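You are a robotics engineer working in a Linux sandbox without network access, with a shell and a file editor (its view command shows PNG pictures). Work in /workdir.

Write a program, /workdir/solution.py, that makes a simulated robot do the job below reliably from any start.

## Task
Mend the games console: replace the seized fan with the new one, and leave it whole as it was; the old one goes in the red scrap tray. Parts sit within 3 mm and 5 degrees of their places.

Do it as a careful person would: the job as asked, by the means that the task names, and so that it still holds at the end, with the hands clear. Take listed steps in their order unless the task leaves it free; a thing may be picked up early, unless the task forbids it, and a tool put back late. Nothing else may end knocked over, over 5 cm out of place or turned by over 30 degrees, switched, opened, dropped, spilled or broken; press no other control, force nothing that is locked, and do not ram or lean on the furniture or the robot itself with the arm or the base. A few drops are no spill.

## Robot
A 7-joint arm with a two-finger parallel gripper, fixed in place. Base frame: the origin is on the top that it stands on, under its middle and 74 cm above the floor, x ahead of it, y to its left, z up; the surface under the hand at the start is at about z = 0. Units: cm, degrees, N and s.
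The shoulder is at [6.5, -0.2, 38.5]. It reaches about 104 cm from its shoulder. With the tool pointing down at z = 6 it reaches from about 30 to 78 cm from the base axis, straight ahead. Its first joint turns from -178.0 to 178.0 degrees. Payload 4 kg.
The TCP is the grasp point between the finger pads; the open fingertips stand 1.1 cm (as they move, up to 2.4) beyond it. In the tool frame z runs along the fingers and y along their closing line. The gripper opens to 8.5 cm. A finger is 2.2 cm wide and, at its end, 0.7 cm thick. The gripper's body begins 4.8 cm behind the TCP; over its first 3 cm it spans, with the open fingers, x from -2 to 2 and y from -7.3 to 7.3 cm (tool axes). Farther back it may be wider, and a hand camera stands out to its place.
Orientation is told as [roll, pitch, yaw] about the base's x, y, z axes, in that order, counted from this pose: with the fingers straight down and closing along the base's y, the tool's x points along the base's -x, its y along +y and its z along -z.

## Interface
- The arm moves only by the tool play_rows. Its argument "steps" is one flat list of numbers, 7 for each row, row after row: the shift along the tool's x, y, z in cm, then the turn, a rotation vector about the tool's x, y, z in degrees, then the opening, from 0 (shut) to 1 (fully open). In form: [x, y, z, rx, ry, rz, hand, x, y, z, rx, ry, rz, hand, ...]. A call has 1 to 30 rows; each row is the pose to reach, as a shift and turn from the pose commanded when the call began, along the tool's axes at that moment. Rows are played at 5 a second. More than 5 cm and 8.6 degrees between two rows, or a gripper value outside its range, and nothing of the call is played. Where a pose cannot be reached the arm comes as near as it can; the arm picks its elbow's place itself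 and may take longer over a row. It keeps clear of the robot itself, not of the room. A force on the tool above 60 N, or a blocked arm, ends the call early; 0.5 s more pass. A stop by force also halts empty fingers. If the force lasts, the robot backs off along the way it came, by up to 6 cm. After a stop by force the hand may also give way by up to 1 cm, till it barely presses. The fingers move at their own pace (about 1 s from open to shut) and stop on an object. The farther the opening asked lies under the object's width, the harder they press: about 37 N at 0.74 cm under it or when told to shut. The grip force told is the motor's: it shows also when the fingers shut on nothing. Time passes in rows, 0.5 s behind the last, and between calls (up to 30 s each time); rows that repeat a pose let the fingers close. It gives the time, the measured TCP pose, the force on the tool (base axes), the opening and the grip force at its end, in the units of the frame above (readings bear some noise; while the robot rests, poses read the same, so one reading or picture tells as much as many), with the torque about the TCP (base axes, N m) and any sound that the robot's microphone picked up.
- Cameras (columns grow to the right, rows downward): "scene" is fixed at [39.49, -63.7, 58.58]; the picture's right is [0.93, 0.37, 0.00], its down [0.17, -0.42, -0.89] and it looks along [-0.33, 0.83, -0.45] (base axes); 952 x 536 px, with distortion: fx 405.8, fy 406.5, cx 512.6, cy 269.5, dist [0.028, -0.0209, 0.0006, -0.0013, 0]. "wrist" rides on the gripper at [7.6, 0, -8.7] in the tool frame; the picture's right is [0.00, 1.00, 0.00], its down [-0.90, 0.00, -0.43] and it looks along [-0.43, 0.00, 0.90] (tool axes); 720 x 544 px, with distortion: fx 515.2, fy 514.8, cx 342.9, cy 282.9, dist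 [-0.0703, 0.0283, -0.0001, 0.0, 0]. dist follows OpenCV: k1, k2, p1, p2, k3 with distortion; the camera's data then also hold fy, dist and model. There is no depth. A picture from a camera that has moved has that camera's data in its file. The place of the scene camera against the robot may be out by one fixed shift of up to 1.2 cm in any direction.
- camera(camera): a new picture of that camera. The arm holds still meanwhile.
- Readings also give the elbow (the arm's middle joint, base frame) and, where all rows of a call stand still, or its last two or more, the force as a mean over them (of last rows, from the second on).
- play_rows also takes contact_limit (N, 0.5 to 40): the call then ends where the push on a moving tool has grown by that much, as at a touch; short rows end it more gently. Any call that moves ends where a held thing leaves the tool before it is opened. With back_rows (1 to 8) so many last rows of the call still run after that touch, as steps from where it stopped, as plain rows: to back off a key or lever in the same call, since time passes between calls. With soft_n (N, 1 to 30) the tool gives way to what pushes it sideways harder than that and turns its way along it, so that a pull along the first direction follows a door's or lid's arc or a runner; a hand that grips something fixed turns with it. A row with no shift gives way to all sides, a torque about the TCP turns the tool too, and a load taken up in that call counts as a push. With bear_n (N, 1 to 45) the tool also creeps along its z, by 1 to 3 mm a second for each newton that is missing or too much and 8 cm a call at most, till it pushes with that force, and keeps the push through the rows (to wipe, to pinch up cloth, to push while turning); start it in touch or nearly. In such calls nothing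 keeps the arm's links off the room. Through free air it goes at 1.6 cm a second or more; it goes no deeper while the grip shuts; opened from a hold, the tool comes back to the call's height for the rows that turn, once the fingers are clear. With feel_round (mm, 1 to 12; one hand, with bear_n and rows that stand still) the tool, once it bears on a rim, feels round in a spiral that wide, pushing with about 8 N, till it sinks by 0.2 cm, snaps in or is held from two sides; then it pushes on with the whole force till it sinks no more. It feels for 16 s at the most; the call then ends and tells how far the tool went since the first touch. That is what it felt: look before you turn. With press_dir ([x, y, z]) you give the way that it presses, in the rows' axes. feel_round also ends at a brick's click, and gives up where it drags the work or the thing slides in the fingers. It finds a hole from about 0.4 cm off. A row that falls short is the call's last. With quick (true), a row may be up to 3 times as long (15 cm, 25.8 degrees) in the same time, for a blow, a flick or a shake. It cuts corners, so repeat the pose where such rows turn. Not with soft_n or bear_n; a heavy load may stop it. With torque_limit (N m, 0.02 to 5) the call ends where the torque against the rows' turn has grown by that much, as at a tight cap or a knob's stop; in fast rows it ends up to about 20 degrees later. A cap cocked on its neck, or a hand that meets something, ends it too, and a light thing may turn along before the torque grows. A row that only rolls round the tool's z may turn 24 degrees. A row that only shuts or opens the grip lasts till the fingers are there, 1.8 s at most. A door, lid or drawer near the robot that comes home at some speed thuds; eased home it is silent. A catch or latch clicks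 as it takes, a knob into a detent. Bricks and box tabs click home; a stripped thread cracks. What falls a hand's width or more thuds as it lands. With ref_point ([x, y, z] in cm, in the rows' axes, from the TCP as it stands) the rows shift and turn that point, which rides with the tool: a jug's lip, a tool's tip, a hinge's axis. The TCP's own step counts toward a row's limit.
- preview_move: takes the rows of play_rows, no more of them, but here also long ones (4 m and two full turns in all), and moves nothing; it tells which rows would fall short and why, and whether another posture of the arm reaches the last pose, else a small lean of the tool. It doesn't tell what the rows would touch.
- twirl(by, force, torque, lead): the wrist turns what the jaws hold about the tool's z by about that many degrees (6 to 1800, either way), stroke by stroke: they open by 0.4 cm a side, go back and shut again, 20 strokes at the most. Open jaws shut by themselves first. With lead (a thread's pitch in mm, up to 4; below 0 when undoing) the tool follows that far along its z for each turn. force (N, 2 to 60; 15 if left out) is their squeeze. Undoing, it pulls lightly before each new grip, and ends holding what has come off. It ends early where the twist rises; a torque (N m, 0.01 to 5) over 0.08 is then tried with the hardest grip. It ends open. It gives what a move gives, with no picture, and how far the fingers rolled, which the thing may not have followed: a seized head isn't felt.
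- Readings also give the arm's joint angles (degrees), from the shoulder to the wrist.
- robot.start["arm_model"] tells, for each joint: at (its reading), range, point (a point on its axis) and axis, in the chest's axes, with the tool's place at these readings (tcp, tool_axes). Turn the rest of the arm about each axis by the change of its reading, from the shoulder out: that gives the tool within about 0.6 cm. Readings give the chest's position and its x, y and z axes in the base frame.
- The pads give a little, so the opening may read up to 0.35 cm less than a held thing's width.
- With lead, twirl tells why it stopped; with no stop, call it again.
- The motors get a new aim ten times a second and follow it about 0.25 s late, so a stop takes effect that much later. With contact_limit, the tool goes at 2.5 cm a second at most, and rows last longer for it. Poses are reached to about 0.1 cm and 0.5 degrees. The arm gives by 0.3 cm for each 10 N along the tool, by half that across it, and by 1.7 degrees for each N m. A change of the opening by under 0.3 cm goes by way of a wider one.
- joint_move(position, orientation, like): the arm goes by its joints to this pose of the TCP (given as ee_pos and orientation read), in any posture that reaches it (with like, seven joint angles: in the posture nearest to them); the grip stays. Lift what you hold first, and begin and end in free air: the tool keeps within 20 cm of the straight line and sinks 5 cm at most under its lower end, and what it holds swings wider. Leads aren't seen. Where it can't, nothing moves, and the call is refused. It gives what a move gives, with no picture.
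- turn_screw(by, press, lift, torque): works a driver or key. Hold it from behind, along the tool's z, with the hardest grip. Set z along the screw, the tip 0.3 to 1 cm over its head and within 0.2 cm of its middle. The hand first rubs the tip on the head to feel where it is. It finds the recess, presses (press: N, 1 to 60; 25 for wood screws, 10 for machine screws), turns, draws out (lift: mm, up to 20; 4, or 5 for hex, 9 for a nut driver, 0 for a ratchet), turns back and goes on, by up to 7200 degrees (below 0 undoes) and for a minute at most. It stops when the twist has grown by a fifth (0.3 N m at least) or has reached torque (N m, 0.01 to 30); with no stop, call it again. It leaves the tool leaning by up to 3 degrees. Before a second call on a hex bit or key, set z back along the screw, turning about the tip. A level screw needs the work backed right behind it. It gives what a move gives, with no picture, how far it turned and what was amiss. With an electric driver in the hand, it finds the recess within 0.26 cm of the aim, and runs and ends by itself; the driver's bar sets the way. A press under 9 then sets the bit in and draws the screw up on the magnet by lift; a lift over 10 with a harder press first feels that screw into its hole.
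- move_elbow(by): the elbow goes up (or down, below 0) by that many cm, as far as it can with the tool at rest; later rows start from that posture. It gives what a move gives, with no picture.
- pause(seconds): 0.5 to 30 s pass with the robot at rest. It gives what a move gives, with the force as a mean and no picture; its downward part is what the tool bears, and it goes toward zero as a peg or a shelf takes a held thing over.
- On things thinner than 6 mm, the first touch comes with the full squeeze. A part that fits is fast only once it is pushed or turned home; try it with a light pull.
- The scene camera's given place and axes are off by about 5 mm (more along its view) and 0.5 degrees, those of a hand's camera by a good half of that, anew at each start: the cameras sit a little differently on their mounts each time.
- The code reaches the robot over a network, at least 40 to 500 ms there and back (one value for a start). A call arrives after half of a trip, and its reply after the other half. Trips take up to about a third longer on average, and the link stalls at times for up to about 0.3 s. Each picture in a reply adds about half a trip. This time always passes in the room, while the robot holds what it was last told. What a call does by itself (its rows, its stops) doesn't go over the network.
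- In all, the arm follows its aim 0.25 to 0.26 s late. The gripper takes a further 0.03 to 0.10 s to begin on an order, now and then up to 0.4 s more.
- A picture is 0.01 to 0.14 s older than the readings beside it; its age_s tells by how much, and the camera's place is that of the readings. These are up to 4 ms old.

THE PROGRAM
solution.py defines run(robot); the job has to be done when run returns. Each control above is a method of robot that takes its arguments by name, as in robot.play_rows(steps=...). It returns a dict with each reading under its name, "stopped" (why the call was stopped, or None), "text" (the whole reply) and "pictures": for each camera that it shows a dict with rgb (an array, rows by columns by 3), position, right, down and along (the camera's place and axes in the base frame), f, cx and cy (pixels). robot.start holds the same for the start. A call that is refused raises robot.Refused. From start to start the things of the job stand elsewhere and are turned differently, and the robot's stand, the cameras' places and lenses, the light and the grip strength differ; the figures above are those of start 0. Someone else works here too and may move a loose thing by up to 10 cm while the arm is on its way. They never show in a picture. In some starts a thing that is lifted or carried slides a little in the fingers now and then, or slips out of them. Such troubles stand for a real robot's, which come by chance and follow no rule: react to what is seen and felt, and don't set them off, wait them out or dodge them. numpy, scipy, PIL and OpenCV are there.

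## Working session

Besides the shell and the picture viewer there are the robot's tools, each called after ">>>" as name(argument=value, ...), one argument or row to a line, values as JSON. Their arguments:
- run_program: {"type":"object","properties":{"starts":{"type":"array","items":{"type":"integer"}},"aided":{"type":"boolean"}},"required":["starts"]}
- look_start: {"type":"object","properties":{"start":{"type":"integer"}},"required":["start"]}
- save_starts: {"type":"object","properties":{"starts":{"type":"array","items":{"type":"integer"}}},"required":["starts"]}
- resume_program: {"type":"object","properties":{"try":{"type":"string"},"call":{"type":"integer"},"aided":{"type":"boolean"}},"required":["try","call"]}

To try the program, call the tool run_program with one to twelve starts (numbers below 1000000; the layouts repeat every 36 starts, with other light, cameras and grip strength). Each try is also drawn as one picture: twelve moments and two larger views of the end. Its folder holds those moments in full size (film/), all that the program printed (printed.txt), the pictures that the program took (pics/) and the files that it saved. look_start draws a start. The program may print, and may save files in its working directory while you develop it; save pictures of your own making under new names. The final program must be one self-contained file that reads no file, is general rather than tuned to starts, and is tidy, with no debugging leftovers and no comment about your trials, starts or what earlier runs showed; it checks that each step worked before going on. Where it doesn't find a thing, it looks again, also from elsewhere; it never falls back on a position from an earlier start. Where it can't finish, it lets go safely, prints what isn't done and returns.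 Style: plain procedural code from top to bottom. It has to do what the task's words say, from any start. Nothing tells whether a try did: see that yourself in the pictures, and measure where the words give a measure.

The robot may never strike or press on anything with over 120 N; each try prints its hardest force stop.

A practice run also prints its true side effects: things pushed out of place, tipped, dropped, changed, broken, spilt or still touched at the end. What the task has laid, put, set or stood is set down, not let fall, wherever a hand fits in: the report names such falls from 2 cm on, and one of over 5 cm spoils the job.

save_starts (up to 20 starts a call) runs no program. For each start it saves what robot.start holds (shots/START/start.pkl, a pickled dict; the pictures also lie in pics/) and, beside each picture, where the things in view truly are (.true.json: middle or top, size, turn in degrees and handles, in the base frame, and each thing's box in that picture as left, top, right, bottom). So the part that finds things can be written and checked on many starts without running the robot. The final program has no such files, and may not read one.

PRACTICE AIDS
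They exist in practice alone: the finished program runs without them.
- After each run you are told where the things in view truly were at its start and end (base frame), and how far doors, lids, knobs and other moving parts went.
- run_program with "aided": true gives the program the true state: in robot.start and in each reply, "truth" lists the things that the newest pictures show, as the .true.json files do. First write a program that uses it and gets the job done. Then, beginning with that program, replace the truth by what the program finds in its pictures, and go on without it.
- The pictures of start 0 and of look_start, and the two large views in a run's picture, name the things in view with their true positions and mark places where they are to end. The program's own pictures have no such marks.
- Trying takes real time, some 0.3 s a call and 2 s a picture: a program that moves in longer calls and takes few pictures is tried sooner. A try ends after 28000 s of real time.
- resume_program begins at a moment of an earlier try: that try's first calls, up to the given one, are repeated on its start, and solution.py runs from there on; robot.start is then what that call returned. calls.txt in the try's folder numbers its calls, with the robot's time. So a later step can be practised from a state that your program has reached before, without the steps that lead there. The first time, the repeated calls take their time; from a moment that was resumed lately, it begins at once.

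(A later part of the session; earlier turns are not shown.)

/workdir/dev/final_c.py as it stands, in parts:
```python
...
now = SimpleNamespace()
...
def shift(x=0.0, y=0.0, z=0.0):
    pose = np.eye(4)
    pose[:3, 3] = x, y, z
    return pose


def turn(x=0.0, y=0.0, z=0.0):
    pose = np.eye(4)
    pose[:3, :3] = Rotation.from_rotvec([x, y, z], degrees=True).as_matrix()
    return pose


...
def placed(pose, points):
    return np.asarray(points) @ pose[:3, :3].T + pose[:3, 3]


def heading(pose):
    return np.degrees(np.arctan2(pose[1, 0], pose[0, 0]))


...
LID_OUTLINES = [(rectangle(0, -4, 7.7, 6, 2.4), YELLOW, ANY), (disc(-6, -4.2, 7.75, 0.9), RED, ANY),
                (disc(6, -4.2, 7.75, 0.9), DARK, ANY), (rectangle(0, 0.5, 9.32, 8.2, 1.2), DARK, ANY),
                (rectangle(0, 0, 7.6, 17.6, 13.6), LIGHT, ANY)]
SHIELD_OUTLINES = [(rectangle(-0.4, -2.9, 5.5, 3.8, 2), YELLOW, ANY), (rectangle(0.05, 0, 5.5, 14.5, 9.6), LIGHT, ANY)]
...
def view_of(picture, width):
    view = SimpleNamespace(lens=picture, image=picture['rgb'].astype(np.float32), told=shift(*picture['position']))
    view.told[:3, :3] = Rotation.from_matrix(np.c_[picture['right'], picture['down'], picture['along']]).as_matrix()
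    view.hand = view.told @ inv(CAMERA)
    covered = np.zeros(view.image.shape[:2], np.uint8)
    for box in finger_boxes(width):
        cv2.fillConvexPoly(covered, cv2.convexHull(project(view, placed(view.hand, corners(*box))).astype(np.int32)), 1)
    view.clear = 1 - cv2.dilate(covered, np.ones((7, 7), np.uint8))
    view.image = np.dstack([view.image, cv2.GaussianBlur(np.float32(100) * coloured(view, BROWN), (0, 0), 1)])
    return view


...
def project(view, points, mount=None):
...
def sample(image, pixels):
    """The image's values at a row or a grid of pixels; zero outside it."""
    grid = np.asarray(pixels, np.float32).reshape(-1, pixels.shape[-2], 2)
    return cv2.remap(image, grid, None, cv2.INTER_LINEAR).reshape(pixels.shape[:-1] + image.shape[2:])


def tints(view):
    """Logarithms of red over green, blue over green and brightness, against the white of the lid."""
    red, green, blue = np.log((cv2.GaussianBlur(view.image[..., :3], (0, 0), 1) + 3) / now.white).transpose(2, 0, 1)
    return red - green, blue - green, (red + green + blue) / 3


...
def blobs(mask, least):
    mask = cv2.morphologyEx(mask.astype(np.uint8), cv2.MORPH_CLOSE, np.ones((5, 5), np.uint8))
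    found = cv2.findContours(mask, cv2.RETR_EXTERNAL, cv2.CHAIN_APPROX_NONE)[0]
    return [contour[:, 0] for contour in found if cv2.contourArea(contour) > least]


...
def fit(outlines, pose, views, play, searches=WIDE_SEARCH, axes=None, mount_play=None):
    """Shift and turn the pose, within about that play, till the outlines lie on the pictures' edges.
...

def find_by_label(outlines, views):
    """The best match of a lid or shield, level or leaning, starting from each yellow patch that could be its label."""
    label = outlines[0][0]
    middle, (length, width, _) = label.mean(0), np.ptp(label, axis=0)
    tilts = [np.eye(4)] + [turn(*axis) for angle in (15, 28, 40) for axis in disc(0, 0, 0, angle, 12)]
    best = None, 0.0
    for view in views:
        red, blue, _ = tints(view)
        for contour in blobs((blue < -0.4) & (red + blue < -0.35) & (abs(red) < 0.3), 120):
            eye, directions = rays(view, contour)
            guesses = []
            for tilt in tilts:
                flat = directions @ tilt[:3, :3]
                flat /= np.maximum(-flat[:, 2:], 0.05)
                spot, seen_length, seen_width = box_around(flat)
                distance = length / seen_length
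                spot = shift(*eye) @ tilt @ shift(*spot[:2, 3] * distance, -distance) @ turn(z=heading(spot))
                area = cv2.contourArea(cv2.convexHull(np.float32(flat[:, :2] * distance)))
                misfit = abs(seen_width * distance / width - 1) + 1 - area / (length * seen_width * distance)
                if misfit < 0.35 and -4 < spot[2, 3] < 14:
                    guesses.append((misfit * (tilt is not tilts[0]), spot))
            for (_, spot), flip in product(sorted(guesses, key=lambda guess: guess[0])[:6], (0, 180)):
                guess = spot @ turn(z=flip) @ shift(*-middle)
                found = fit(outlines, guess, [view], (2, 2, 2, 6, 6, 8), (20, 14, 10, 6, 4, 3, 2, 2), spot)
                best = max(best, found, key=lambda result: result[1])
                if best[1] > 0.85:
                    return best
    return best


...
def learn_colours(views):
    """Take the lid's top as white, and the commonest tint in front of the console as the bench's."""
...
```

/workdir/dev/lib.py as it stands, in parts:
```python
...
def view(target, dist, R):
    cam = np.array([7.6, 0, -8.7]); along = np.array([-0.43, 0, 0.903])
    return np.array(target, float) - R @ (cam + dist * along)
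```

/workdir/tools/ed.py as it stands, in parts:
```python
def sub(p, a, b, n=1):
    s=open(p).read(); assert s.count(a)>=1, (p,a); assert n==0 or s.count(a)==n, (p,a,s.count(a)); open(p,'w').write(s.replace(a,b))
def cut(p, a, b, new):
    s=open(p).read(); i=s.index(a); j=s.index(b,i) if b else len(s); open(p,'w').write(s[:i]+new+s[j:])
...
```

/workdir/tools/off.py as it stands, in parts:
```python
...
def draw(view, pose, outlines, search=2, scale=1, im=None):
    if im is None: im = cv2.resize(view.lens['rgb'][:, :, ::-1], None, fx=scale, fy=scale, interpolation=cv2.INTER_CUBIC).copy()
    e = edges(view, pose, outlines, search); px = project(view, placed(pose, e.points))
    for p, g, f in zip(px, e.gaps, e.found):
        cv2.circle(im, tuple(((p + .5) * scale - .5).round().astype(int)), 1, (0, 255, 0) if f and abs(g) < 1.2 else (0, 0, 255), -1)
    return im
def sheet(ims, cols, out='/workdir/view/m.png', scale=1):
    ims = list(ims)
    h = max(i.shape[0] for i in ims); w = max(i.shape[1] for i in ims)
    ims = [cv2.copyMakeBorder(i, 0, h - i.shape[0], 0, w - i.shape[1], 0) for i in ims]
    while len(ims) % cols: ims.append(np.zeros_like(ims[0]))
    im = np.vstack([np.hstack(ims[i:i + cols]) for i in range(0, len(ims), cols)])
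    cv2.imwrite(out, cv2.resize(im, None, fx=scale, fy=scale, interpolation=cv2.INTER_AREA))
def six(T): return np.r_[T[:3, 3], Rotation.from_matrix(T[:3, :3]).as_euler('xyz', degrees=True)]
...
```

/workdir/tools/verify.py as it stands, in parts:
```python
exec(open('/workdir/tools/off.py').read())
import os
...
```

```bash
cd /workdir && ls runs/046_start3046/pics | tr '\n' ' '; cat > /tmp/t3046.py <<'EOF'
exec(open('/workdir/tools/off.py').read())
def load(run, n, w=8.5):
    b = f'/workdir/runs/{run}/pics/{n:03d}_wrist'
    d = json.load(open(b + '.json')); d['rgb'] = cv2.imread(b + '.png')[:, :, ::-1].copy()
    for k in ('position','right','down','along'): d[k] = np.array(d[k])
    return view_of(d, w)
run='046_start3046'
nums = sorted(int(f.split('/')[-1][:3]) for f in glob.glob(f'/workdir/runs/{run}/pics/*_wrist.png'))
print(nums)
for n in nums[1:4]:
    found, share = find_by_label(LID_OUTLINES, [load(run, n)])
    print(n, share, None if found is None else six(found))
    if share > .65: now.console = shift(*found[:2, 3]) @ turn(z=heading(found)); first = n; break
k = nums.index(first)
now.bench_tint=None
learn_colours([load(run, n) for n in nums[k+1:k+5]])
print(now.white, now.bench_tint)
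for n in nums:
    if 135 <= n <= 190:
        v = load(run, n)
        found, share = find_by_label(LID_OUTLINES, [v])
        red, blue, _ = tints(v)
        bl = blobs((blue < -0.4) & (red + blue < -0.35) & (abs(red) < 0.3), 120)
        print(n, round(share,2), None if found is None else six(found), [(int(cv2.contourArea(b)), b.mean(0).round()) for b in bl])
EOF
timeout 500 python3 /tmp/t3046.py
```

```text
000_scene.json 000_scene.png 000_wrist.json 000_wrist.png 006_wrist.json 006_wrist.png 008_wrist.json 008_wrist.png 011_wrist.json 011_wrist.png 013_wrist.json 013_wrist.png 016_wrist.json 016_wrist.png 019_wrist.json 019_wrist.png 022_wrist.json 022_wrist.png 025_wrist.json 025_wrist.png 028_wrist.json 028_wrist.png 031_wrist.json 031_wrist.png 033_wrist.json 033_wrist.png 036_wrist.json 036_wrist.png 040_wrist.json 040_wrist.png 044_wrist.json 044_wrist.png 048_wrist.json 048_wrist.png 057_wrist.json 057_wrist.png 061_wrist.json 061_wrist.png 065_wrist.json 065_wrist.png 081_wrist.json 081_wrist.png 083_wrist.json 083_wrist.png 091_wrist.json 091_wrist.png 095_wrist.json 095_wrist.png 102_wrist.json 102_wrist.png 104_wrist.json 104_wrist.png 107_wrist.json 107_wrist.png 115_wrist.json 115_wrist.png 117_wrist.json 117_wrist.png 122_wrist.json 122_wrist.png 125_wrist.json 125_wrist.png 128_wrist.json 128_wrist.png 130_wrist.json 130_wrist.png 136_wrist.json 136_wrist.png 139_wrist.json 139_wrist.png 141_wrist.json 141_wrist.png 143_wrist.json 143_wrist.png 146_wrist.json 146_wrist.png 148_wrist.json 148_wrist.png 150_wrist.json 150_wrist.png 153_wrist.json 153_wrist.png 155_wrist.json 155_wrist.png 159_wrist.json 159_wrist.png 161_wrist.json 161_wrist.png 163_wrist.json 163_wrist.png 166_wrist.json 166_wrist.png 168_wrist.json 168_wrist.png 170_wrist.json 170_wrist.png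 173_wrist.json 173_wrist.png 175_wrist.json 175_wrist.png 177_wrist.json 177_wrist.png 181_wrist.json 181_wrist.png 183_wrist.json 183_wrist.png 185_wrist.json 185_wrist.png 187_wrist.json 187_wrist.png 192_wrist.json 192_wrist.png 195_wrist.json 195_wrist.png 197_wrist.json 197_wrist.png 199_wrist.json 199_wrist.png 207_wrist.json 207_wrist.png [0, 6, 8, 11, 13, 16, 19, 22, 25, 28, 31, 33, 36, 40, 44, 48, 57, 61, 65, 81, 83, 91, 95, 102, 104, 107, 115, 117, 122, 125, 128, 130, 136, 139, 141, 143, 146, 148, 150, 153, 155, 159, 161, 163, 166, 168, 170, 173, 175, 177, 181, 183, 185, 187, 192, 195, 197, 199, 207]
6 0.9075662773451985 [ 22.44  63.47   0.02   0.02   0.55 -90.21]
[222.49 217.44 209.41] [-0.28 -0.06]
136 0.25 [ 22.4   61.78  -9.21   1.02   0.67 -90.38] [(5693, array([264., 272.]))]
139 0.36 [ -4.58  56.16  -2.92  -4.09 -23.38 -78.7 ] [(4657, array([ 17., 403.]))]
141 0.38 [  -5.43   57.94   -4.85   -4.67   18.58 -104.74] [(227, array([295., 380.])), (130, array([268., 359.])), (2432, array([535.,  45.]))]
143 0.35 [ 31.66  64.46  -9.22  17.58  17.14 -77.37] [(1029, array([471., 401.]))]
146 0.21 [ 22.44  62.31 -12.14  14.84 -23.91 -82.56] [(160, array([550., 343.])), (777, array([215., 318.]))]
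148 0.28 [ 26.51  63.44  -0.24  27.07 -17.05 -85.03] [(457, array([493., 216.])), (968, array([ 84., 103.])), (237, array([661.,  85.])), (175, array([410.,  52.]))]
150 0.48 [  25.96   66.08  -11.16   -4.37  -16.22 -100.41] [(340, array([252.,  31.])), (794, array([575.,  16.]))]
153 0.29 [ 17.67  67.77  -8.25  -4.8  -39.94 104.76] [(1031, array([547., 290.]))]
155 0.27 [ 24.21  61.85 -10.72   5.22   0.02 -90.38] [(416, array([496., 507.])), (5214, array([144., 199.]))]
159 0.3 [ 19.34  60.53 -11.02  -0.02   0.76 -90.32] [(2903, array([199., 411.])), (697, array([708., 235.]))]
161 0.43 [ 11.11  63.7  -14.21 -21.8    3.86 -92.14] [(2415, array([405., 452.]))]
163 0.3 [ 28.91  61.98  -7.84  32.04  12.9  -87.74] [(2406, array([534.,  49.]))]
166 0.34 [ 31.66  64.48  -9.14  17.63  17.14 -77.3 ] [(1026, array([470., 401.]))]
168 0.19 [ 24.25  61.05  -6.51  14.43 -40.06 -75.47] [(162, array([553., 346.])), (757, array([219., 321.]))]
170 0.27 [ 26.71  63.15   0.31  27.8  -15.49 -85.55] [(454, array([486., 210.])), (969, array([78., 99.])), (234, array([650.,  78.])), (174, array([402.,  47.]))]
173 0.93 [ -4.5   59.15  -3.19  -0.25   0.73 -91.3 ] [(536, array([251.,  31.])), (845, array([578.,  17.]))]
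175 0.28 [  25.42   58.74  -11.51   -3.91  -32.29 -106.43] [(1018, array([545., 291.]))]
177 0.93 [ -4.64  58.7   -3.42  -0.32  -0.06 -91.36] [(926, array([458., 499.])), (4099, array([327., 143.]))]
181 0.93 [ -4.52  58.91  -3.42  -0.14   0.36 -91.34] [(2873, array([270., 194.]))]
183 0.93 [ -4.3   58.79  -3.49   0.29   0.21 -91.3 ] [(1943, array([300., 272.]))]
185 0.26 [ 22.26  61.73  -9.12   0.63   0.72 -90.37] [(5838, array([255., 276.]))]
187 0.85 [ -4.46  58.79  -3.4   -0.02   0.48 -91.29] [(9915, array([217., 289.]))]
```

```bash
cd /workdir && cat > /tmp/t3046b.py <<'EOF'
src = open('/tmp/t3046.py').read().split("for n in nums:\n")[0]
exec(src)
ims=[]
P = shift(-4.46,58.79,-3.4) @ turn(z=-91.3)
for n in (139,141,150,163,173,177):
    v = load(run, n)
    red, blue, _ = tints(v)
    m = (blue < -0.4) & (red + blue < -0.35) & (abs(red) < 0.3)
    im = v.lens['rgb'][:, :, ::-1].copy()
    for b in blobs(m,120): cv2.drawContours(im,[b],-1,(255,0,255),1)
    px = project(v, placed(P, LID_OUTLINES[0][0]))
    for p in px: cv2.circle(im, tuple(int(x) for x in p), 3, (0,255,0), -1)
    cv2.putText(im,str(n),(10,30),0,1,(0,0,255),2)
    c = project(v, placed(P, LID_OUTLINES[0][0].mean(0)[None]+[[0,0.9,0]]))
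    print(n, c, sample(v.image, c), sample(np.dstack(tints(v)), c), fit(LID_OUTLINES,P,[v],(2,2,2,6,6,8))[1])
    ims.append(im)
sheet(ims,3,scale=.85)
EOF
timeout 500 python3 /tmp/t3046b.py
```

```text
[0, 6, 8, 11, 13, 16, 19, 22, 25, 28, 31, 33, 36, 40, 44, 48, 57, 61, 65, 81, 83, 91, 95, 102, 104, 107, 115, 117, 122, 125, 128, 130, 136, 139, 141, 143, 146, 148, 150, 153, 155, 159, 161, 163, 166, 168, 170, 173, 175, 177, 181, 183, 185, 187, 192, 195, 197, 199, 207]
6 0.9075662773451985 [ 22.44  63.47   0.02   0.02   0.55 -90.21]
[222.49 217.44 209.41] [-0.28 -0.06]
139 [[ 29.58 404.24]] [[221.1  221.2  108.56   0.  ]] [[-0.02 -0.64 -0.2 ]] 0.8794847020933977
141 [[290.99 373.08]] [[114.34 111.25  60.44   0.  ]] [[-0.   -0.43 -0.46]] 0.9159690543040171
150 [[255.01  40.59]] [[194.41 190.   117.66   0.  ]] [[-0.   -0.42 -0.23]] 0.9348715757489435
163 [[288.84 375.49]] [[148.64 145.14  86.78   0.  ]] [[-0.   -0.42 -0.35]] 0.9159690543040171
173 [[257.09  40.5 ]] [[183.08 178.27 104.33   0.  ]] [[-0.   -0.47 -0.32]] 0.9348715757489435
177 [[335.95 162.58]] [[238.58 221.61  98.35   0.  ]] [[ 0.05 -0.73 -0.2 ]] 0.9308347829122724
```

View /workdir/view/m.png

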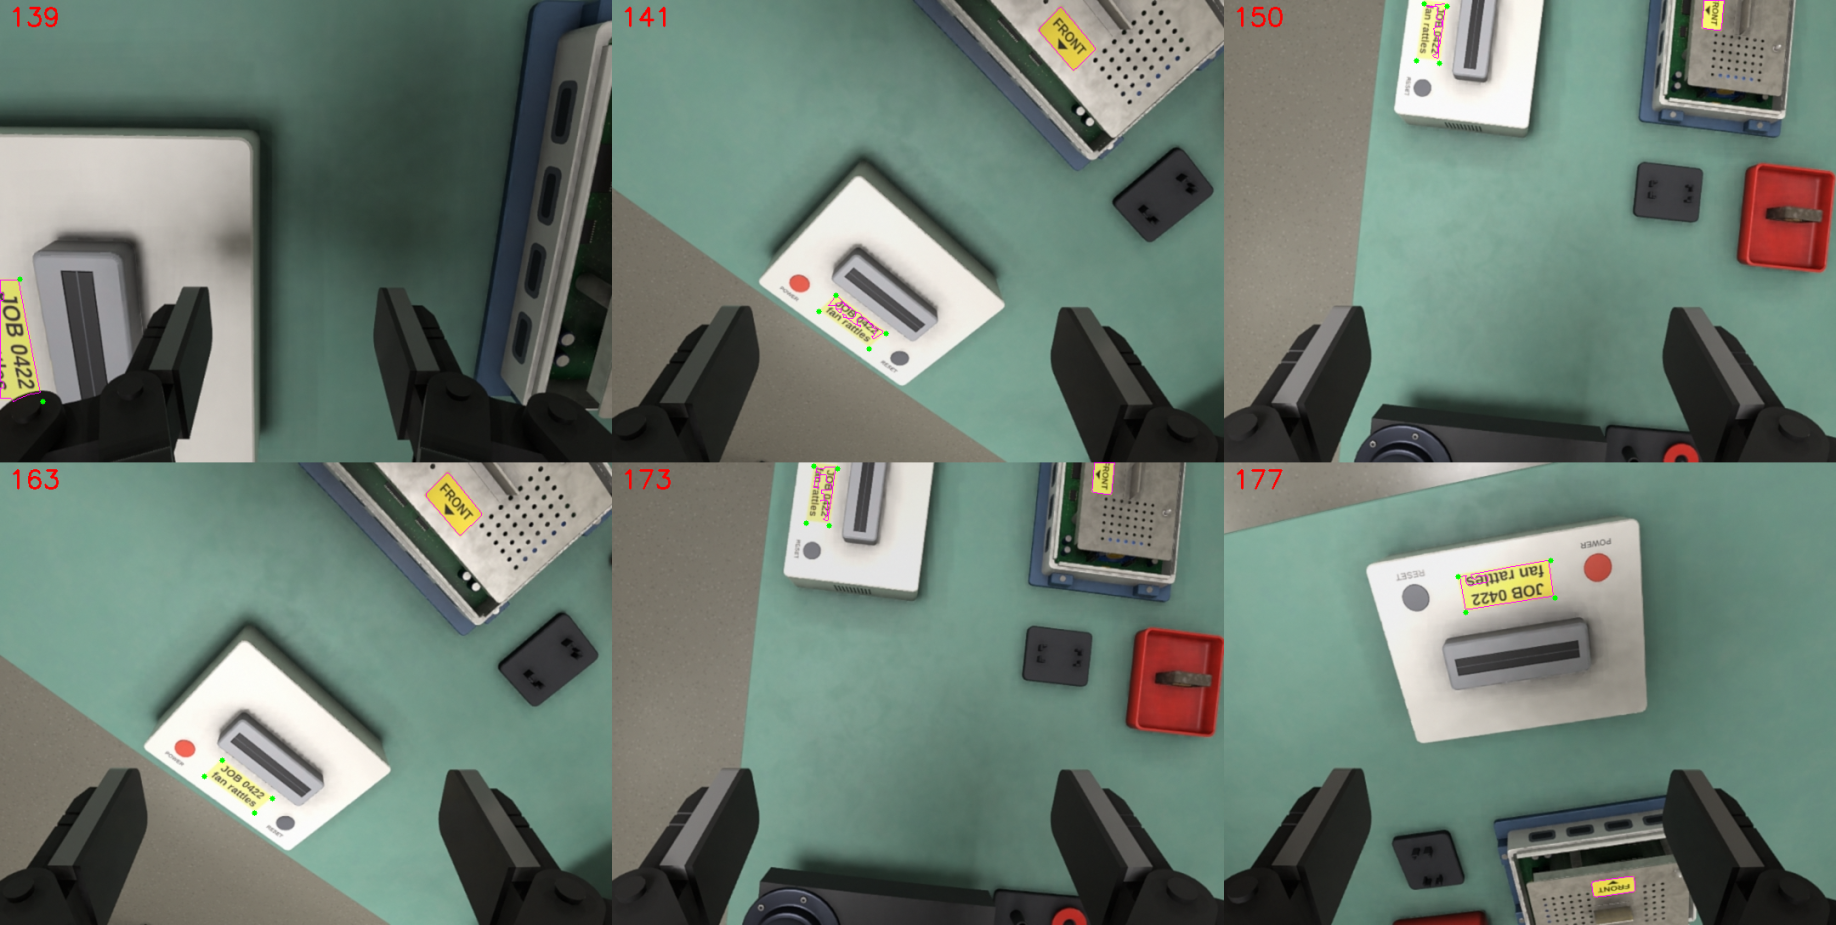

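```bash
cd /workdir && cat build.sh && grep -n "blue < -0.4" src/*.py && cat tools/ed.py && cat tools/verify.py && nproc
```

```text
#!/bin/sh
cd /workdir; if [ "$1" = final ]; then cat src/[a-f]_*.py > solution.py; else cat src/[a-f]_*.py dev/debug.py $1 > solution.py; fi; python -m py_compile solution.py && python -c "import solution" && wc -l solution.py; rm -rf __pycache__
src/b_vision.py:163:        for contour in blobs((blue < -0.4) & (red + blue < -0.35) & (abs(red) < 0.3), 120):
def sub(p, a, b, n=1):
    s=open(p).read(); assert s.count(a)>=1, (p,a); assert n==0 or s.count(a)==n, (p,a,s.count(a)); open(p,'w').write(s.replace(a,b))
def cut(p, a, b, new):
    s=open(p).read(); i=s.index(a); j=s.index(b,i) if b else len(s); open(p,'w').write(s[:i]+new+s[j:])
A,B,C,D,E,F=['/workdir/src/'+x for x in ('a_base.py','b_vision.py','c_world.py','d_find.py','e_handle.py','f_job.py')]
exec(open('/workdir/tools/off.py').read())
import os
def load(j):
    d=json.load(open(j)); d['rgb']=cv2.imread(j[:-5]+'.png')[:,:,::-1].copy(); return d
def crop(v,pt,half,size=190):
    c=project(v,np.array([pt]))[0]; r=half*515/norm(v.told[:3,3]-pt)
    im=cv2.getRectSubPix(np.ascontiguousarray(v.lens['rgb'][:,:,::-1]),(int(2*r),int(2*r)),tuple(c))
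    return (255*(cv2.resize(im,(size,size),interpolation=cv2.INTER_AREA)/255.)**0.75).astype(np.uint8)
ims=[]
for r in sorted(glob.glob('/workdir/runs/'+sys.argv[1])):
    J=sorted(glob.glob(r+'/pics/*_wrist.json'))[1:]; H=[]
    for j in J:
        d=json.load(open(j)); T=shift(*d['position']); T[:3,:3]=Rotation.from_matrix(np.c_[d['right'],d['down'],d['along']]).as_matrix(); H.append(T@inv(CAMERA))
    last=view_of(load(J[-1]),5.0); con,s=find_by_label(LID_OUTLINES,[last]); con=shift(*con[:2,3])@turn(z=heading(con))
    def pick(pose):
        k=[i for i,h in enumerate(H) if near(h,pose,0.9,6)][-1]; return view_of(load(J[k]),5.0)
    f=pick(con@shift(6.2,0,3.4)@FAN_GRIP@shift(z=-4))
    for k in [i for i,h in enumerate(H) if near(h,con@SHIELD_GRIPS[0]@shift(z=-4),0.9,6)][::-1]:
        sh=view_of(load(J[k]),1.8); p,share=fit(SHIELD_OUTLINES,con,[sh],(.5,.5,.3,2,2,2),(12,8,5,3,2,2))
        if share>0.6: break
    print(r.split('start')[-1],'shield picture',k,'of',len(J),'share %.2f'%share,difference(con,p))
    a=crop(f,placed(con,(6.2,0,3.4)),4); cv2.putText(a,r.split('start')[-1],(3,16),0,0.55,(0,255,255),2)
    b=cv2.resize(sh.lens['rgb'][:,:,::-1],(252,190),interpolation=cv2.INTER_AREA)
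    ims.append(np.hstack([a,b]))
sheet(ims,3)
2
```

```bash
cd /workdir && cat > /tmp/edit1.py <<'EOF'
exec(open('/workdir/tools/ed.py').read())
sub(B, '''def find_by_label(outlines, views):
''', '''def yellow_patches(view):
    """The outlines of what is plainly yellow, then of what is as pale a yellow as a label in glare."""
    red, blue, _ = tints(view)
    return [contour for depth in (0.4, 0.22)
            for contour in blobs((blue < -depth) & (red + blue < 0.05 - depth) & (abs(red) < 0.3), 120)]


def find_by_label(outlines, views):
''')
sub(B, '''        red, blue, _ = tints(view)
        for contour in blobs((blue < -0.4) & (red + blue < -0.35) & (abs(red) < 0.3), 120):
''', '''        for contour in yellow_patches(view):
''')
EOF
python3 /tmp/edit1.py && cat > tools/labelcmp.py <<'EOF'
exec(open('/workdir/tools/off.py').read())
import importlib.util
spec = importlib.util.spec_from_file_location('old', '/workdir/dev/final_c.py'); old = importlib.util.module_from_spec(spec); spec.loader.exec_module(old)
old.now = now
def load(run, n, w=8.5):
    b = f'{run}/pics/{n:03d}_wrist'
    d = json.load(open(b + '.json')); d['rgb'] = cv2.imread(b + '.png')[:, :, ::-1].copy()
    for k in ('position','right','down','along'): d[k] = np.array(d[k])
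    return view_of(d, w)
for run in sorted(glob.glob('/workdir/runs/' + sys.argv[1])):
    now.white = np.float32([200,200,200]); now.bench_tint = None
    nums = sorted(int(f.split('/')[-1][:3]) for f in glob.glob(f'{run}/pics/*_wrist.png'))[1:]
    for k, n in enumerate(nums):
        v = load(run, n); t = time.process_time()
        f0, s0 = old.find_by_label(LID_OUTLINES, [v]); t1 = time.process_time(); f1, s1 = find_by_label(LID_OUTLINES, [v])
        print(run[-4:], 'first', n, '%.2f %.2f' % (s0, s1), 't %.1f %.1f' % (t1 - t, time.process_time() - t1), flush=True)
        if s0 > .65 and abs(f0[2,3]) < 2: now.console = shift(*f0[:2, 3]) @ turn(z=heading(f0)); break
    learn_colours([load(run, n) for n in nums[k+1:k+5]])
    rows = []; T = [0, 0]
    for n in nums[k+1:]:
        v = load(run, n)
        if v.told[2,3] < 30: continue
        for name, O in (('lid', LID_OUTLINES), ('shield', SHIELD_OUTLINES)):
            t = time.process_time(); f0, s0 = old.find_by_label(O, [v]); t1 = time.process_time(); f1, s1 = find_by_label(O, [v])
            T[0] = max(T[0], t1 - t); T[1] = max(T[1], time.process_time() - t1)
            if abs(s1 - s0) > .05 and s1 > .4: print('   ', n, name, '%.2f -> %.2f' % (s0, s1), six(inv(now.console) @ f1), flush=True)
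    print('    bench', now.bench_tint, 'max t', np.round(T, 1), flush=True)
EOF
(OMP_NUM_THREADS=1 timeout 560 python3 tools/labelcmp.py '046*' > /tmp/c46.txt 2>&1 &) ; OMP_NUM_THREADS=1 timeout 560 python3 tools/labelcmp.py '045*' > /tmp/c45.txt 2>&1; sleep 5; cat /tmp/c45.txt /tmp/c46.txt; rm -rf dev/__pycache__
```

```text
3024 first 7 0.00 0.00 t 0.0 0.0
3024 first 11 0.00 0.00 t 0.0 0.1
3024 first 16 0.91 0.91 t 0.1 0.1
    bench [-0.28 -0.05] max t [2.5 5.4]
3027 first 7 0.00 0.00 t 0.0 0.1
3027 first 11 0.00 0.00 t 0.0 0.1
3027 first 16 0.91 0.91 t 0.3 0.3
    76 shield 0.35 -> 0.40 [ 12.95  26.67  -2.36  31.52 -34.5  -26.01]
    bench [-0.28 -0.06] max t [2.6 5.9]
3029 first 5 0.91 0.91 t 0.2 0.2
    bench [-0.28 -0.05] max t [2.2 4.8]
3031 first 5 0.90 0.90 t 0.3 0.3
    18 shield 0.42 -> 0.48 [ 5.34 23.59 -2.17 10.31  7.63  4.22]
    bench [-0.28 -0.06] max t [2.2 6.9]
3034 first 5 0.91 0.91 t 0.2 0.1
    7 shield 0.00 -> 0.42 [  0.85  11.82  -4.19 -43.52  -2.19   0.97]
    bench [-0.29 -0.06] max t [2.3 4.5]
3037 first 7 0.90 0.90 t 0.1 0.1
    bench [-0.28 -0.06] max t [3.7 8.2]
3041 first 7 0.90 0.90 t 0.2 0.2
    bench [-0.28 -0.06] max t [2.4 4.3]
3043 first 7 0.90 0.90 t 0.3 0.3
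    31 shield 0.00 -> 0.70 [  5.17  37.78  -7.12  -9.93 -12.72 147.4 ]
    98 lid 0.00 -> 0.50 [ 16.08 -28.81  -9.9    5.13 -21.99 156.34]
    bench [-0.27 -0.06] max t [3.2 7.5]
3047 first 6 0.00 0.00 t 0.0 0.1
3047 first 10 0.00 0.00 t 0.0 0.1
3047 first 15 0.91 0.91 t 0.2 0.2
    18 shield 0.00 -> 0.42 [  1.37  12.4   -4.49 -42.62  -3.91  -1.85]
    23 shield 0.39 -> 0.46 [  2.96   1.62  11.19  24.    33.32 116.24]
    bench [-0.28 -0.06] max t [2.9 5.9]
3048 first 5 0.91 0.91 t 0.2 0.2
    7 lid 0.00 -> 0.91 [-0.11 -0.04  0.26  0.08  0.02  0.03]
    25 shield 0.39 -> 0.47 [  6.17  37.66  -8.87   5.31  19.05 -18.25]
    28 shield 0.38 -> 0.75 [  0.17  35.18  -7.08  -7.81 -12.65 156.46]
    bench [-0.28 -0.05] max t [1.2 4.4]
3049 first 6 0.91 0.91 t 0.2 0.2
    14 shield 0.44 -> 0.49 [  0.57   4.67   8.33  31.45  24.   116.38]
    bench [-0.28 -0.05] max t [2.9 6.6]
3055 first 6 0.89 0.89 t 0.3 0.3
    bench [-0.28 -0.06] max t [2.5 5.1]
3028 first 5 0.91 0.91 t 0.2 0.2
    18 shield 0.38 -> 0.45 [  1.56  24.26  -1.83  11.24   6.27 140.52]
    bench [-0.28 -0.05] max t [2.3 5.1]
3030 first 5 0.91 0.91 t 0.4 0.4
    12 shield 0.00 -> 0.40 [-7.4  -0.87 -8.8   6.25 18.   95.  ]
    25 shield 0.51 -> 0.56 [ 30.27  22.13  -3.79  20.29 -42.98 -40.85]
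    97 shield 0.00 -> 0.44 [ 19.26  12.2    0.23  49.18   8.56 177.8 ]
    123 shield 0.00 -> 0.43 [ 19.28  12.2    0.17  49.14   7.8  177.87]
    bench [-0.28 -0.06] max t [3.3 6.1]
3032 first 5 0.90 0.90 t 0.2 0.2
    7 shield 0.00 -> 0.42 [  3.93  12.33  -2.97 -41.88  -5.8   -5.9 ]
    bench [-0.28 -0.06] max t [3.6 7.4]
3033 first 6 0.00 0.16 t 0.0 0.2
3033 first 10 0.00 0.00 t 0.0 0.1
3033 first 15 0.91 0.91 t 0.3 0.3
    bench [-0.28 -0.06] max t [2.2 4.9]
3035 first 5 0.90 0.90 t 0.2 0.3
    bench [-0.28 -0.06] max t [1.7 3. ]
3036 first 5 0.90 0.90 t 0.4 0.4
    bench [-0.28 -0.05] max t [1.5 3.4]
3039 first 5 0.91 0.91 t 0.4 0.3
    bench [-0.28 -0.05] max t [2.1 5. ]
3040 first 6 0.00 0.00 t 0.0 0.1
3040 first 10 0.00 0.00 t 0.1 0.1
3040 first 15 0.91 0.91 t 0.4 0.4
    18 shield 0.39 -> 0.45 [  8.72  23.85  -3.71 -21.23  -0.44  -4.05]
    103 lid 0.30 -> 0.44 [ 22.43  -9.78   2.72   5.98  41.13 -78.91]
    bench [-0.29 -0.06] max t [1.9 3.5]
3042 first 7 0.90 0.90 t 0.2 0.2
    bench [-0.27 -0.06] max t [0.6 2.8]
3045 first 7 0.90 0.90 t 0.3 0.3
    bench [-0.29 -0.06] max t [0.9 3.6]
3046 first 6 0.91 0.91 t 0.2 0.2
    8 lid 0.56 -> 0.91 [ 0.06 -0.15 -0.2  -0.13  0.37 -0.06]
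    141 lid 0.38 -> 0.92 [  4.7  -26.81  -3.61   0.21   0.23  -1.11]
    143 lid 0.35 -> 0.93 [  4.74 -27.15  -3.47  -0.39   0.05  -1.14]
    150 lid 0.48 -> 0.93 [  4.41 -26.93  -3.17  -0.34   0.66  -1.04]
    153 lid 0.29 -> 0.91 [  4.45 -27.05  -3.38  -0.32   0.35  -1.07]
    163 lid 0.30 -> 0.92 [  4.66 -26.83  -3.53   0.17   0.26  -1.1 ]
    166 lid 0.34 -> 0.93 [  4.76 -27.14  -3.45  -0.43  -0.01  -1.14]
    175 lid 0.28 -> 0.91 [  4.46 -27.04  -3.42  -0.32   0.28  -1.05]
    bench [-0.28 -0.06] max t [2.9 5.7]
3051 first 6 0.90 0.90 t 0.3 0.3
    27 shield 0.00 -> 0.46 [  7.45  33.39  -6.15  -7.5  -16.07 163.08]
    bench [-0.29 -0.05] max t [2.1 3.9]
```

```bash
cd /workdir && cmp solution.py dev/final_c.py && echo "solution.py still final_c" && grep -n -A8 "def yellow_patches" src/b_vision.py && cat > /tmp/fp.py <<'EOF'
exec(open('/workdir/tools/off.py').read())
def load(run, n, w=8.5):
    b = f'{run}/pics/{n:03d}_wrist'
    d = json.load(open(b + '.json')); d['rgb'] = cv2.imread(b + '.png')[:, :, ::-1].copy()
    for k in ('position','right','down','along'): d[k] = np.array(d[k])
    return view_of(d, w)
ims=[]
for s, n, O in ((3043,31,SHIELD_OUTLINES),(3048,28,SHIELD_OUTLINES),(3043,98,LID_OUTLINES),(3030,25,SHIELD_OUTLINES)):
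    run = glob.glob(f'/workdir/runs/04[56]_start{s}')[0]
    now.white = np.float32([200,200,200]); now.bench_tint = None
    nums = sorted(int(f.split('/')[-1][:3]) for f in glob.glob(f'{run}/pics/*_wrist.png'))[1:]
    f0, s0 = find_by_label(LID_OUTLINES, [load(run, nums[0])]); now.console = shift(*f0[:2, 3]) @ turn(z=heading(f0))
    learn_colours([load(run, k) for k in nums[1:5]])
    v = load(run, n); f, sh = find_by_label(O, [v])
    im = draw(v, f, O)
    for b in yellow_patches(v): cv2.drawContours(im,[b],-1,(255,0,255),1)
    cv2.putText(im, f'{s} {n} {sh:.2f}', (10,30), 0, 1, (0,0,255), 2); ims.append(im)
sheet(ims,2)
EOF
timeout 300 python3 /tmp/fp.py
```

```text
solution.py still final_c
155:def yellow_patches(view):
156-    """The outlines of what is plainly yellow, then of what is as pale a yellow as a label in glare."""
157-    red, blue, _ = tints(view)
158-    return [contour for depth in (0.4, 0.22)
159-            for contour in blobs((blue < -depth) & (red + blue < 0.05 - depth) & (abs(red) < 0.3), 120)]
160-
161-
162-def find_by_label(outlines, views):
163-    """The best match of a lid or shield, level or leaning, starting from each yellow patch that could be its label."""
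```

View /workdir/view/m.png

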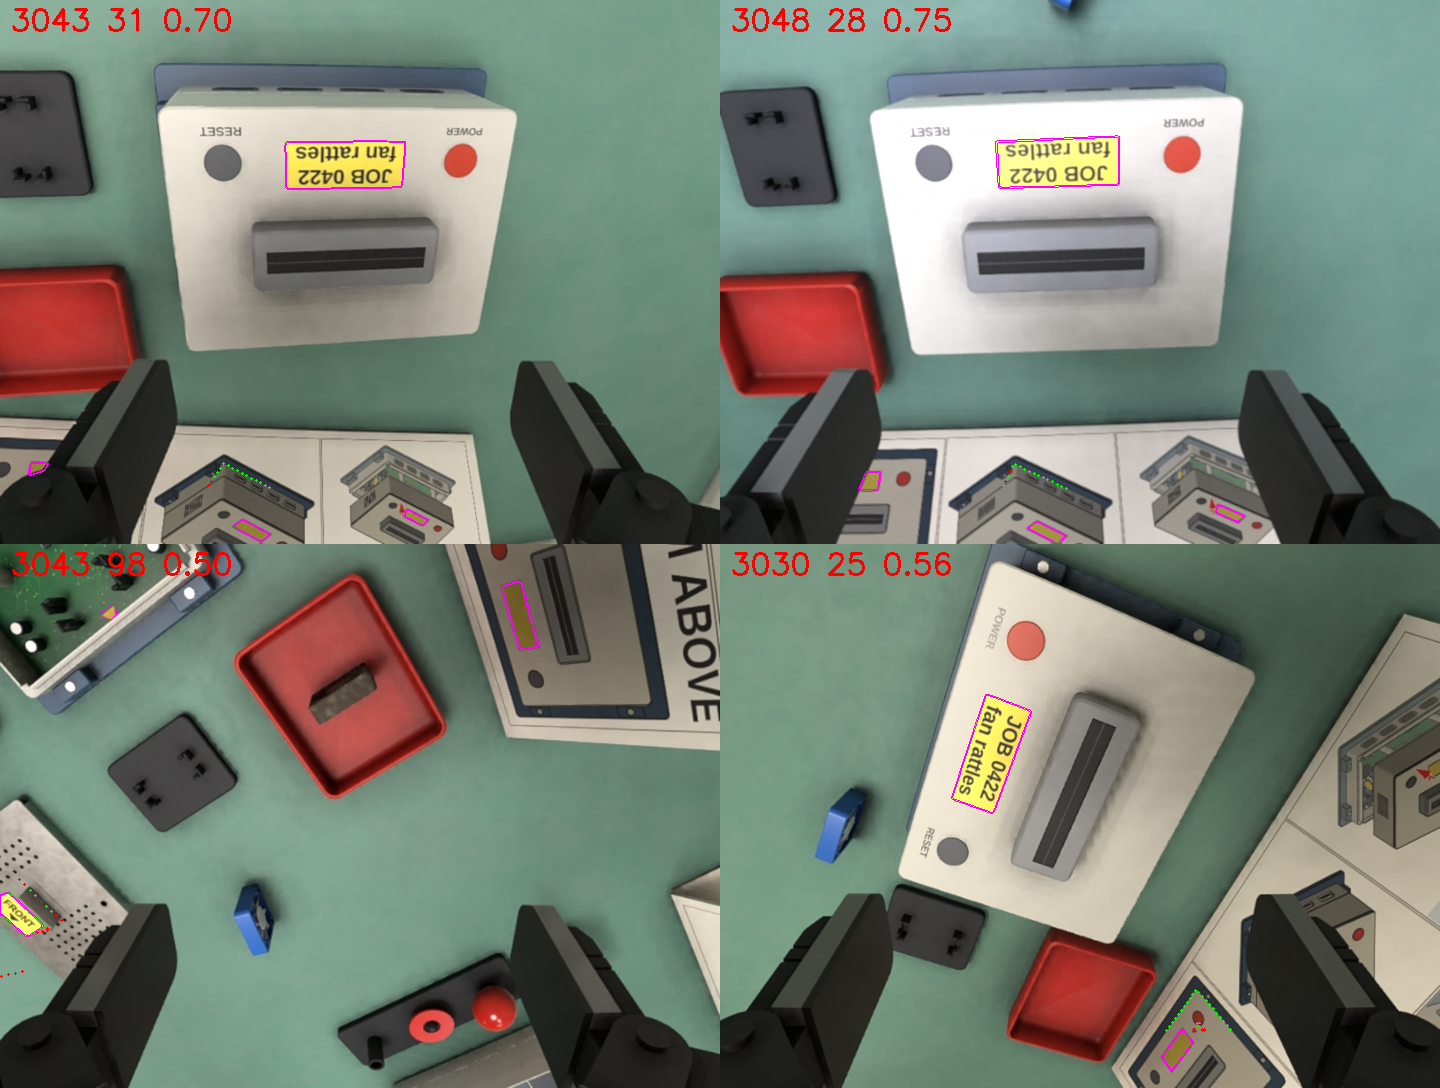

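```bash
cd /workdir && cat > /tmp/edit2.py <<'EOF'
exec(open('/workdir/tools/ed.py').read())
cut(B, 'def yellow_patches(view):', 'def find_by_label', '''def yellow_patches(view):
    """The outlines of what is as yellow as a label. In glare, a paler yellow counts."""
    red, blue, _ = tints(view)
    glare = cv2.dilate(view.image[..., 1], np.ones((11, 11), np.uint8)) > 225
    depth = np.where(glare, 0.24, 0.4)
    return blobs((blue < -depth) & (red + blue < 0.05 - depth) & (abs(red) < 0.3), 120)


''')
EOF
python3 /tmp/edit2.py && sed -i 's/if abs(s1 - s0) > .05 and s1 > .4: print(.*$/if abs(s1 - s0) > .05 and max(s0, s1) > .4: print("   ", n, name, "%.2f -> %.2f" % (s0, s1), None if f1 is None else six(inv(now.console) @ f1), flush=True)/' tools/labelcmp.py
(OMP_NUM_THREADS=1 timeout 560 python3 tools/labelcmp.py '046*' > /tmp/c46.txt 2>&1 &) ; OMP_NUM_THREADS=1 timeout 560 python3 tools/labelcmp.py '045*' > /tmp/c45.txt 2>&1; sleep 10; cat /tmp/c45.txt /tmp/c46.txt | grep -v "0.00 0.00"; rm -rf dev/__pycache__
```

```text
3024 first 16 0.91 0.91 t 0.2 0.2
    bench [-0.28 -0.05] max t [2.3 2.1]
3027 first 16 0.91 0.91 t 0.3 0.3
    bench [-0.28 -0.06] max t [2.4 2.5]
3029 first 5 0.91 0.91 t 0.2 0.2
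    bench [-0.28 -0.05] max t [2.3 2.1]
3031 first 5 0.90 0.90 t 0.3 0.3
    bench [-0.28 -0.06] max t [2.3 2.4]
3034 first 5 0.91 0.91 t 0.2 0.2
    bench [-0.29 -0.06] max t [2.3 2.3]
3037 first 7 0.90 0.90 t 0.1 0.1
    bench [-0.28 -0.06] max t [3.3 2.9]
3041 first 7 0.90 0.90 t 0.2 0.2
    bench [-0.28 -0.06] max t [2.1 2.2]
3043 first 7 0.90 0.90 t 0.3 0.4
    98 lid 0.00 -> 0.50 [ 16.03 -28.56  -9.93   4.23 -21.85 155.35]
    bench [-0.27 -0.06] max t [3.2 3. ]
3047 first 15 0.91 0.91 t 0.2 0.2
    bench [-0.28 -0.06] max t [2.2 2.9]
3048 first 5 0.91 0.91 t 0.2 0.2
    7 lid 0.00 -> 0.91 [-0.11 -0.04  0.26  0.08  0.    0.04]
    bench [-0.28 -0.05] max t [1.2 1.1]
3049 first 6 0.91 0.91 t 0.2 0.2
    bench [-0.28 -0.05] max t [2.2 3.6]
3055 first 6 0.89 0.89 t 0.2 0.3
    bench [-0.28 -0.06] max t [2.1 2.2]
3028 first 5 0.91 0.91 t 0.2 0.2
    bench [-0.28 -0.05] max t [2.2 2.2]
3030 first 5 0.91 0.91 t 0.4 0.4
    12 shield 0.00 -> 0.42 [-7.41 -0.97 -8.55  7.69 18.24 95.6 ]
    bench [-0.28 -0.06] max t [3.  2.7]
3032 first 5 0.90 0.90 t 0.2 0.2
    bench [-0.28 -0.06] max t [3.4 3.6]
3033 first 15 0.91 0.91 t 0.3 0.3
    bench [-0.28 -0.06] max t [2.3 2.5]
3035 first 5 0.90 0.90 t 0.3 0.3
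    bench [-0.28 -0.06] max t [1.6 1.7]
3036 first 5 0.90 0.90 t 0.3 0.3
    bench [-0.28 -0.05] max t [1.5 1.4]
3039 first 5 0.91 0.91 t 0.3 0.4
    bench [-0.28 -0.05] max t [1.9 2.1]
3040 first 15 0.91 0.91 t 0.3 0.3
    bench [-0.29 -0.06] max t [1.9 1.9]
3042 first 7 0.90 0.90 t 0.2 0.2
    bench [-0.27 -0.06] max t [0.7 0.7]
3045 first 7 0.90 0.90 t 0.3 0.3
    148 lid 0.76 -> 0.64 [ -2.41 -21.89  -4.47 -18.66  -0.22   0.47]
    bench [-0.29 -0.06] max t [0.9 1. ]
3046 first 6 0.91 0.91 t 0.2 0.2
    8 lid 0.56 -> 0.91 [ 0.06 -0.15 -0.2  -0.13  0.36 -0.06]
    8 shield 0.43 -> 0.00 None
    141 lid 0.38 -> 0.92 [  4.7  -26.81  -3.61   0.21   0.23  -1.11]
    143 lid 0.35 -> 0.93 [  4.74 -27.15  -3.47  -0.39   0.05  -1.14]
    150 lid 0.48 -> 0.93 [  4.4  -26.92  -3.15  -0.27   0.74  -1.08]
    153 lid 0.29 -> 0.91 [  4.45 -27.05  -3.39  -0.32   0.35  -1.07]
    163 lid 0.30 -> 0.92 [  4.66 -26.83  -3.53   0.17   0.26  -1.1 ]
    166 lid 0.34 -> 0.93 [  4.76 -27.14  -3.45  -0.43  -0.01  -1.15]
    175 lid 0.28 -> 0.91 [  4.46 -27.04  -3.42  -0.32   0.28  -1.05]
    bench [-0.28 -0.06] max t [2.5 2.2]
3051 first 6 0.90 0.90 t 0.2 0.2
    bench [-0.29 -0.05] max t [2.1 2.2]
```

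```bash
cd /workdir && ./build.sh final && cp solution.py dev/final_d.py && diff dev/final_c.py solution.py; awk 'length > 120' solution.py | wc -l
```

```text
1165 solution.py
396a397,404
> def yellow_patches(view):
>     """The outlines of what is as yellow as a label. In glare, a paler yellow counts."""
>     red, blue, _ = tints(view)
>     glare = cv2.dilate(view.image[..., 1], np.ones((11, 11), np.uint8)) > 225
>     depth = np.where(glare, 0.24, 0.4)
>     return blobs((blue < -depth) & (red + blue < 0.05 - depth) & (abs(red) < 0.3), 120)
> 
> 
404,405c412
<         red, blue, _ = tints(view)
<         for contour in blobs((blue < -0.4) & (red + blue < -0.35) & (abs(red) < 0.3), 120):
---
>         for contour in yellow_patches(view):
0
```

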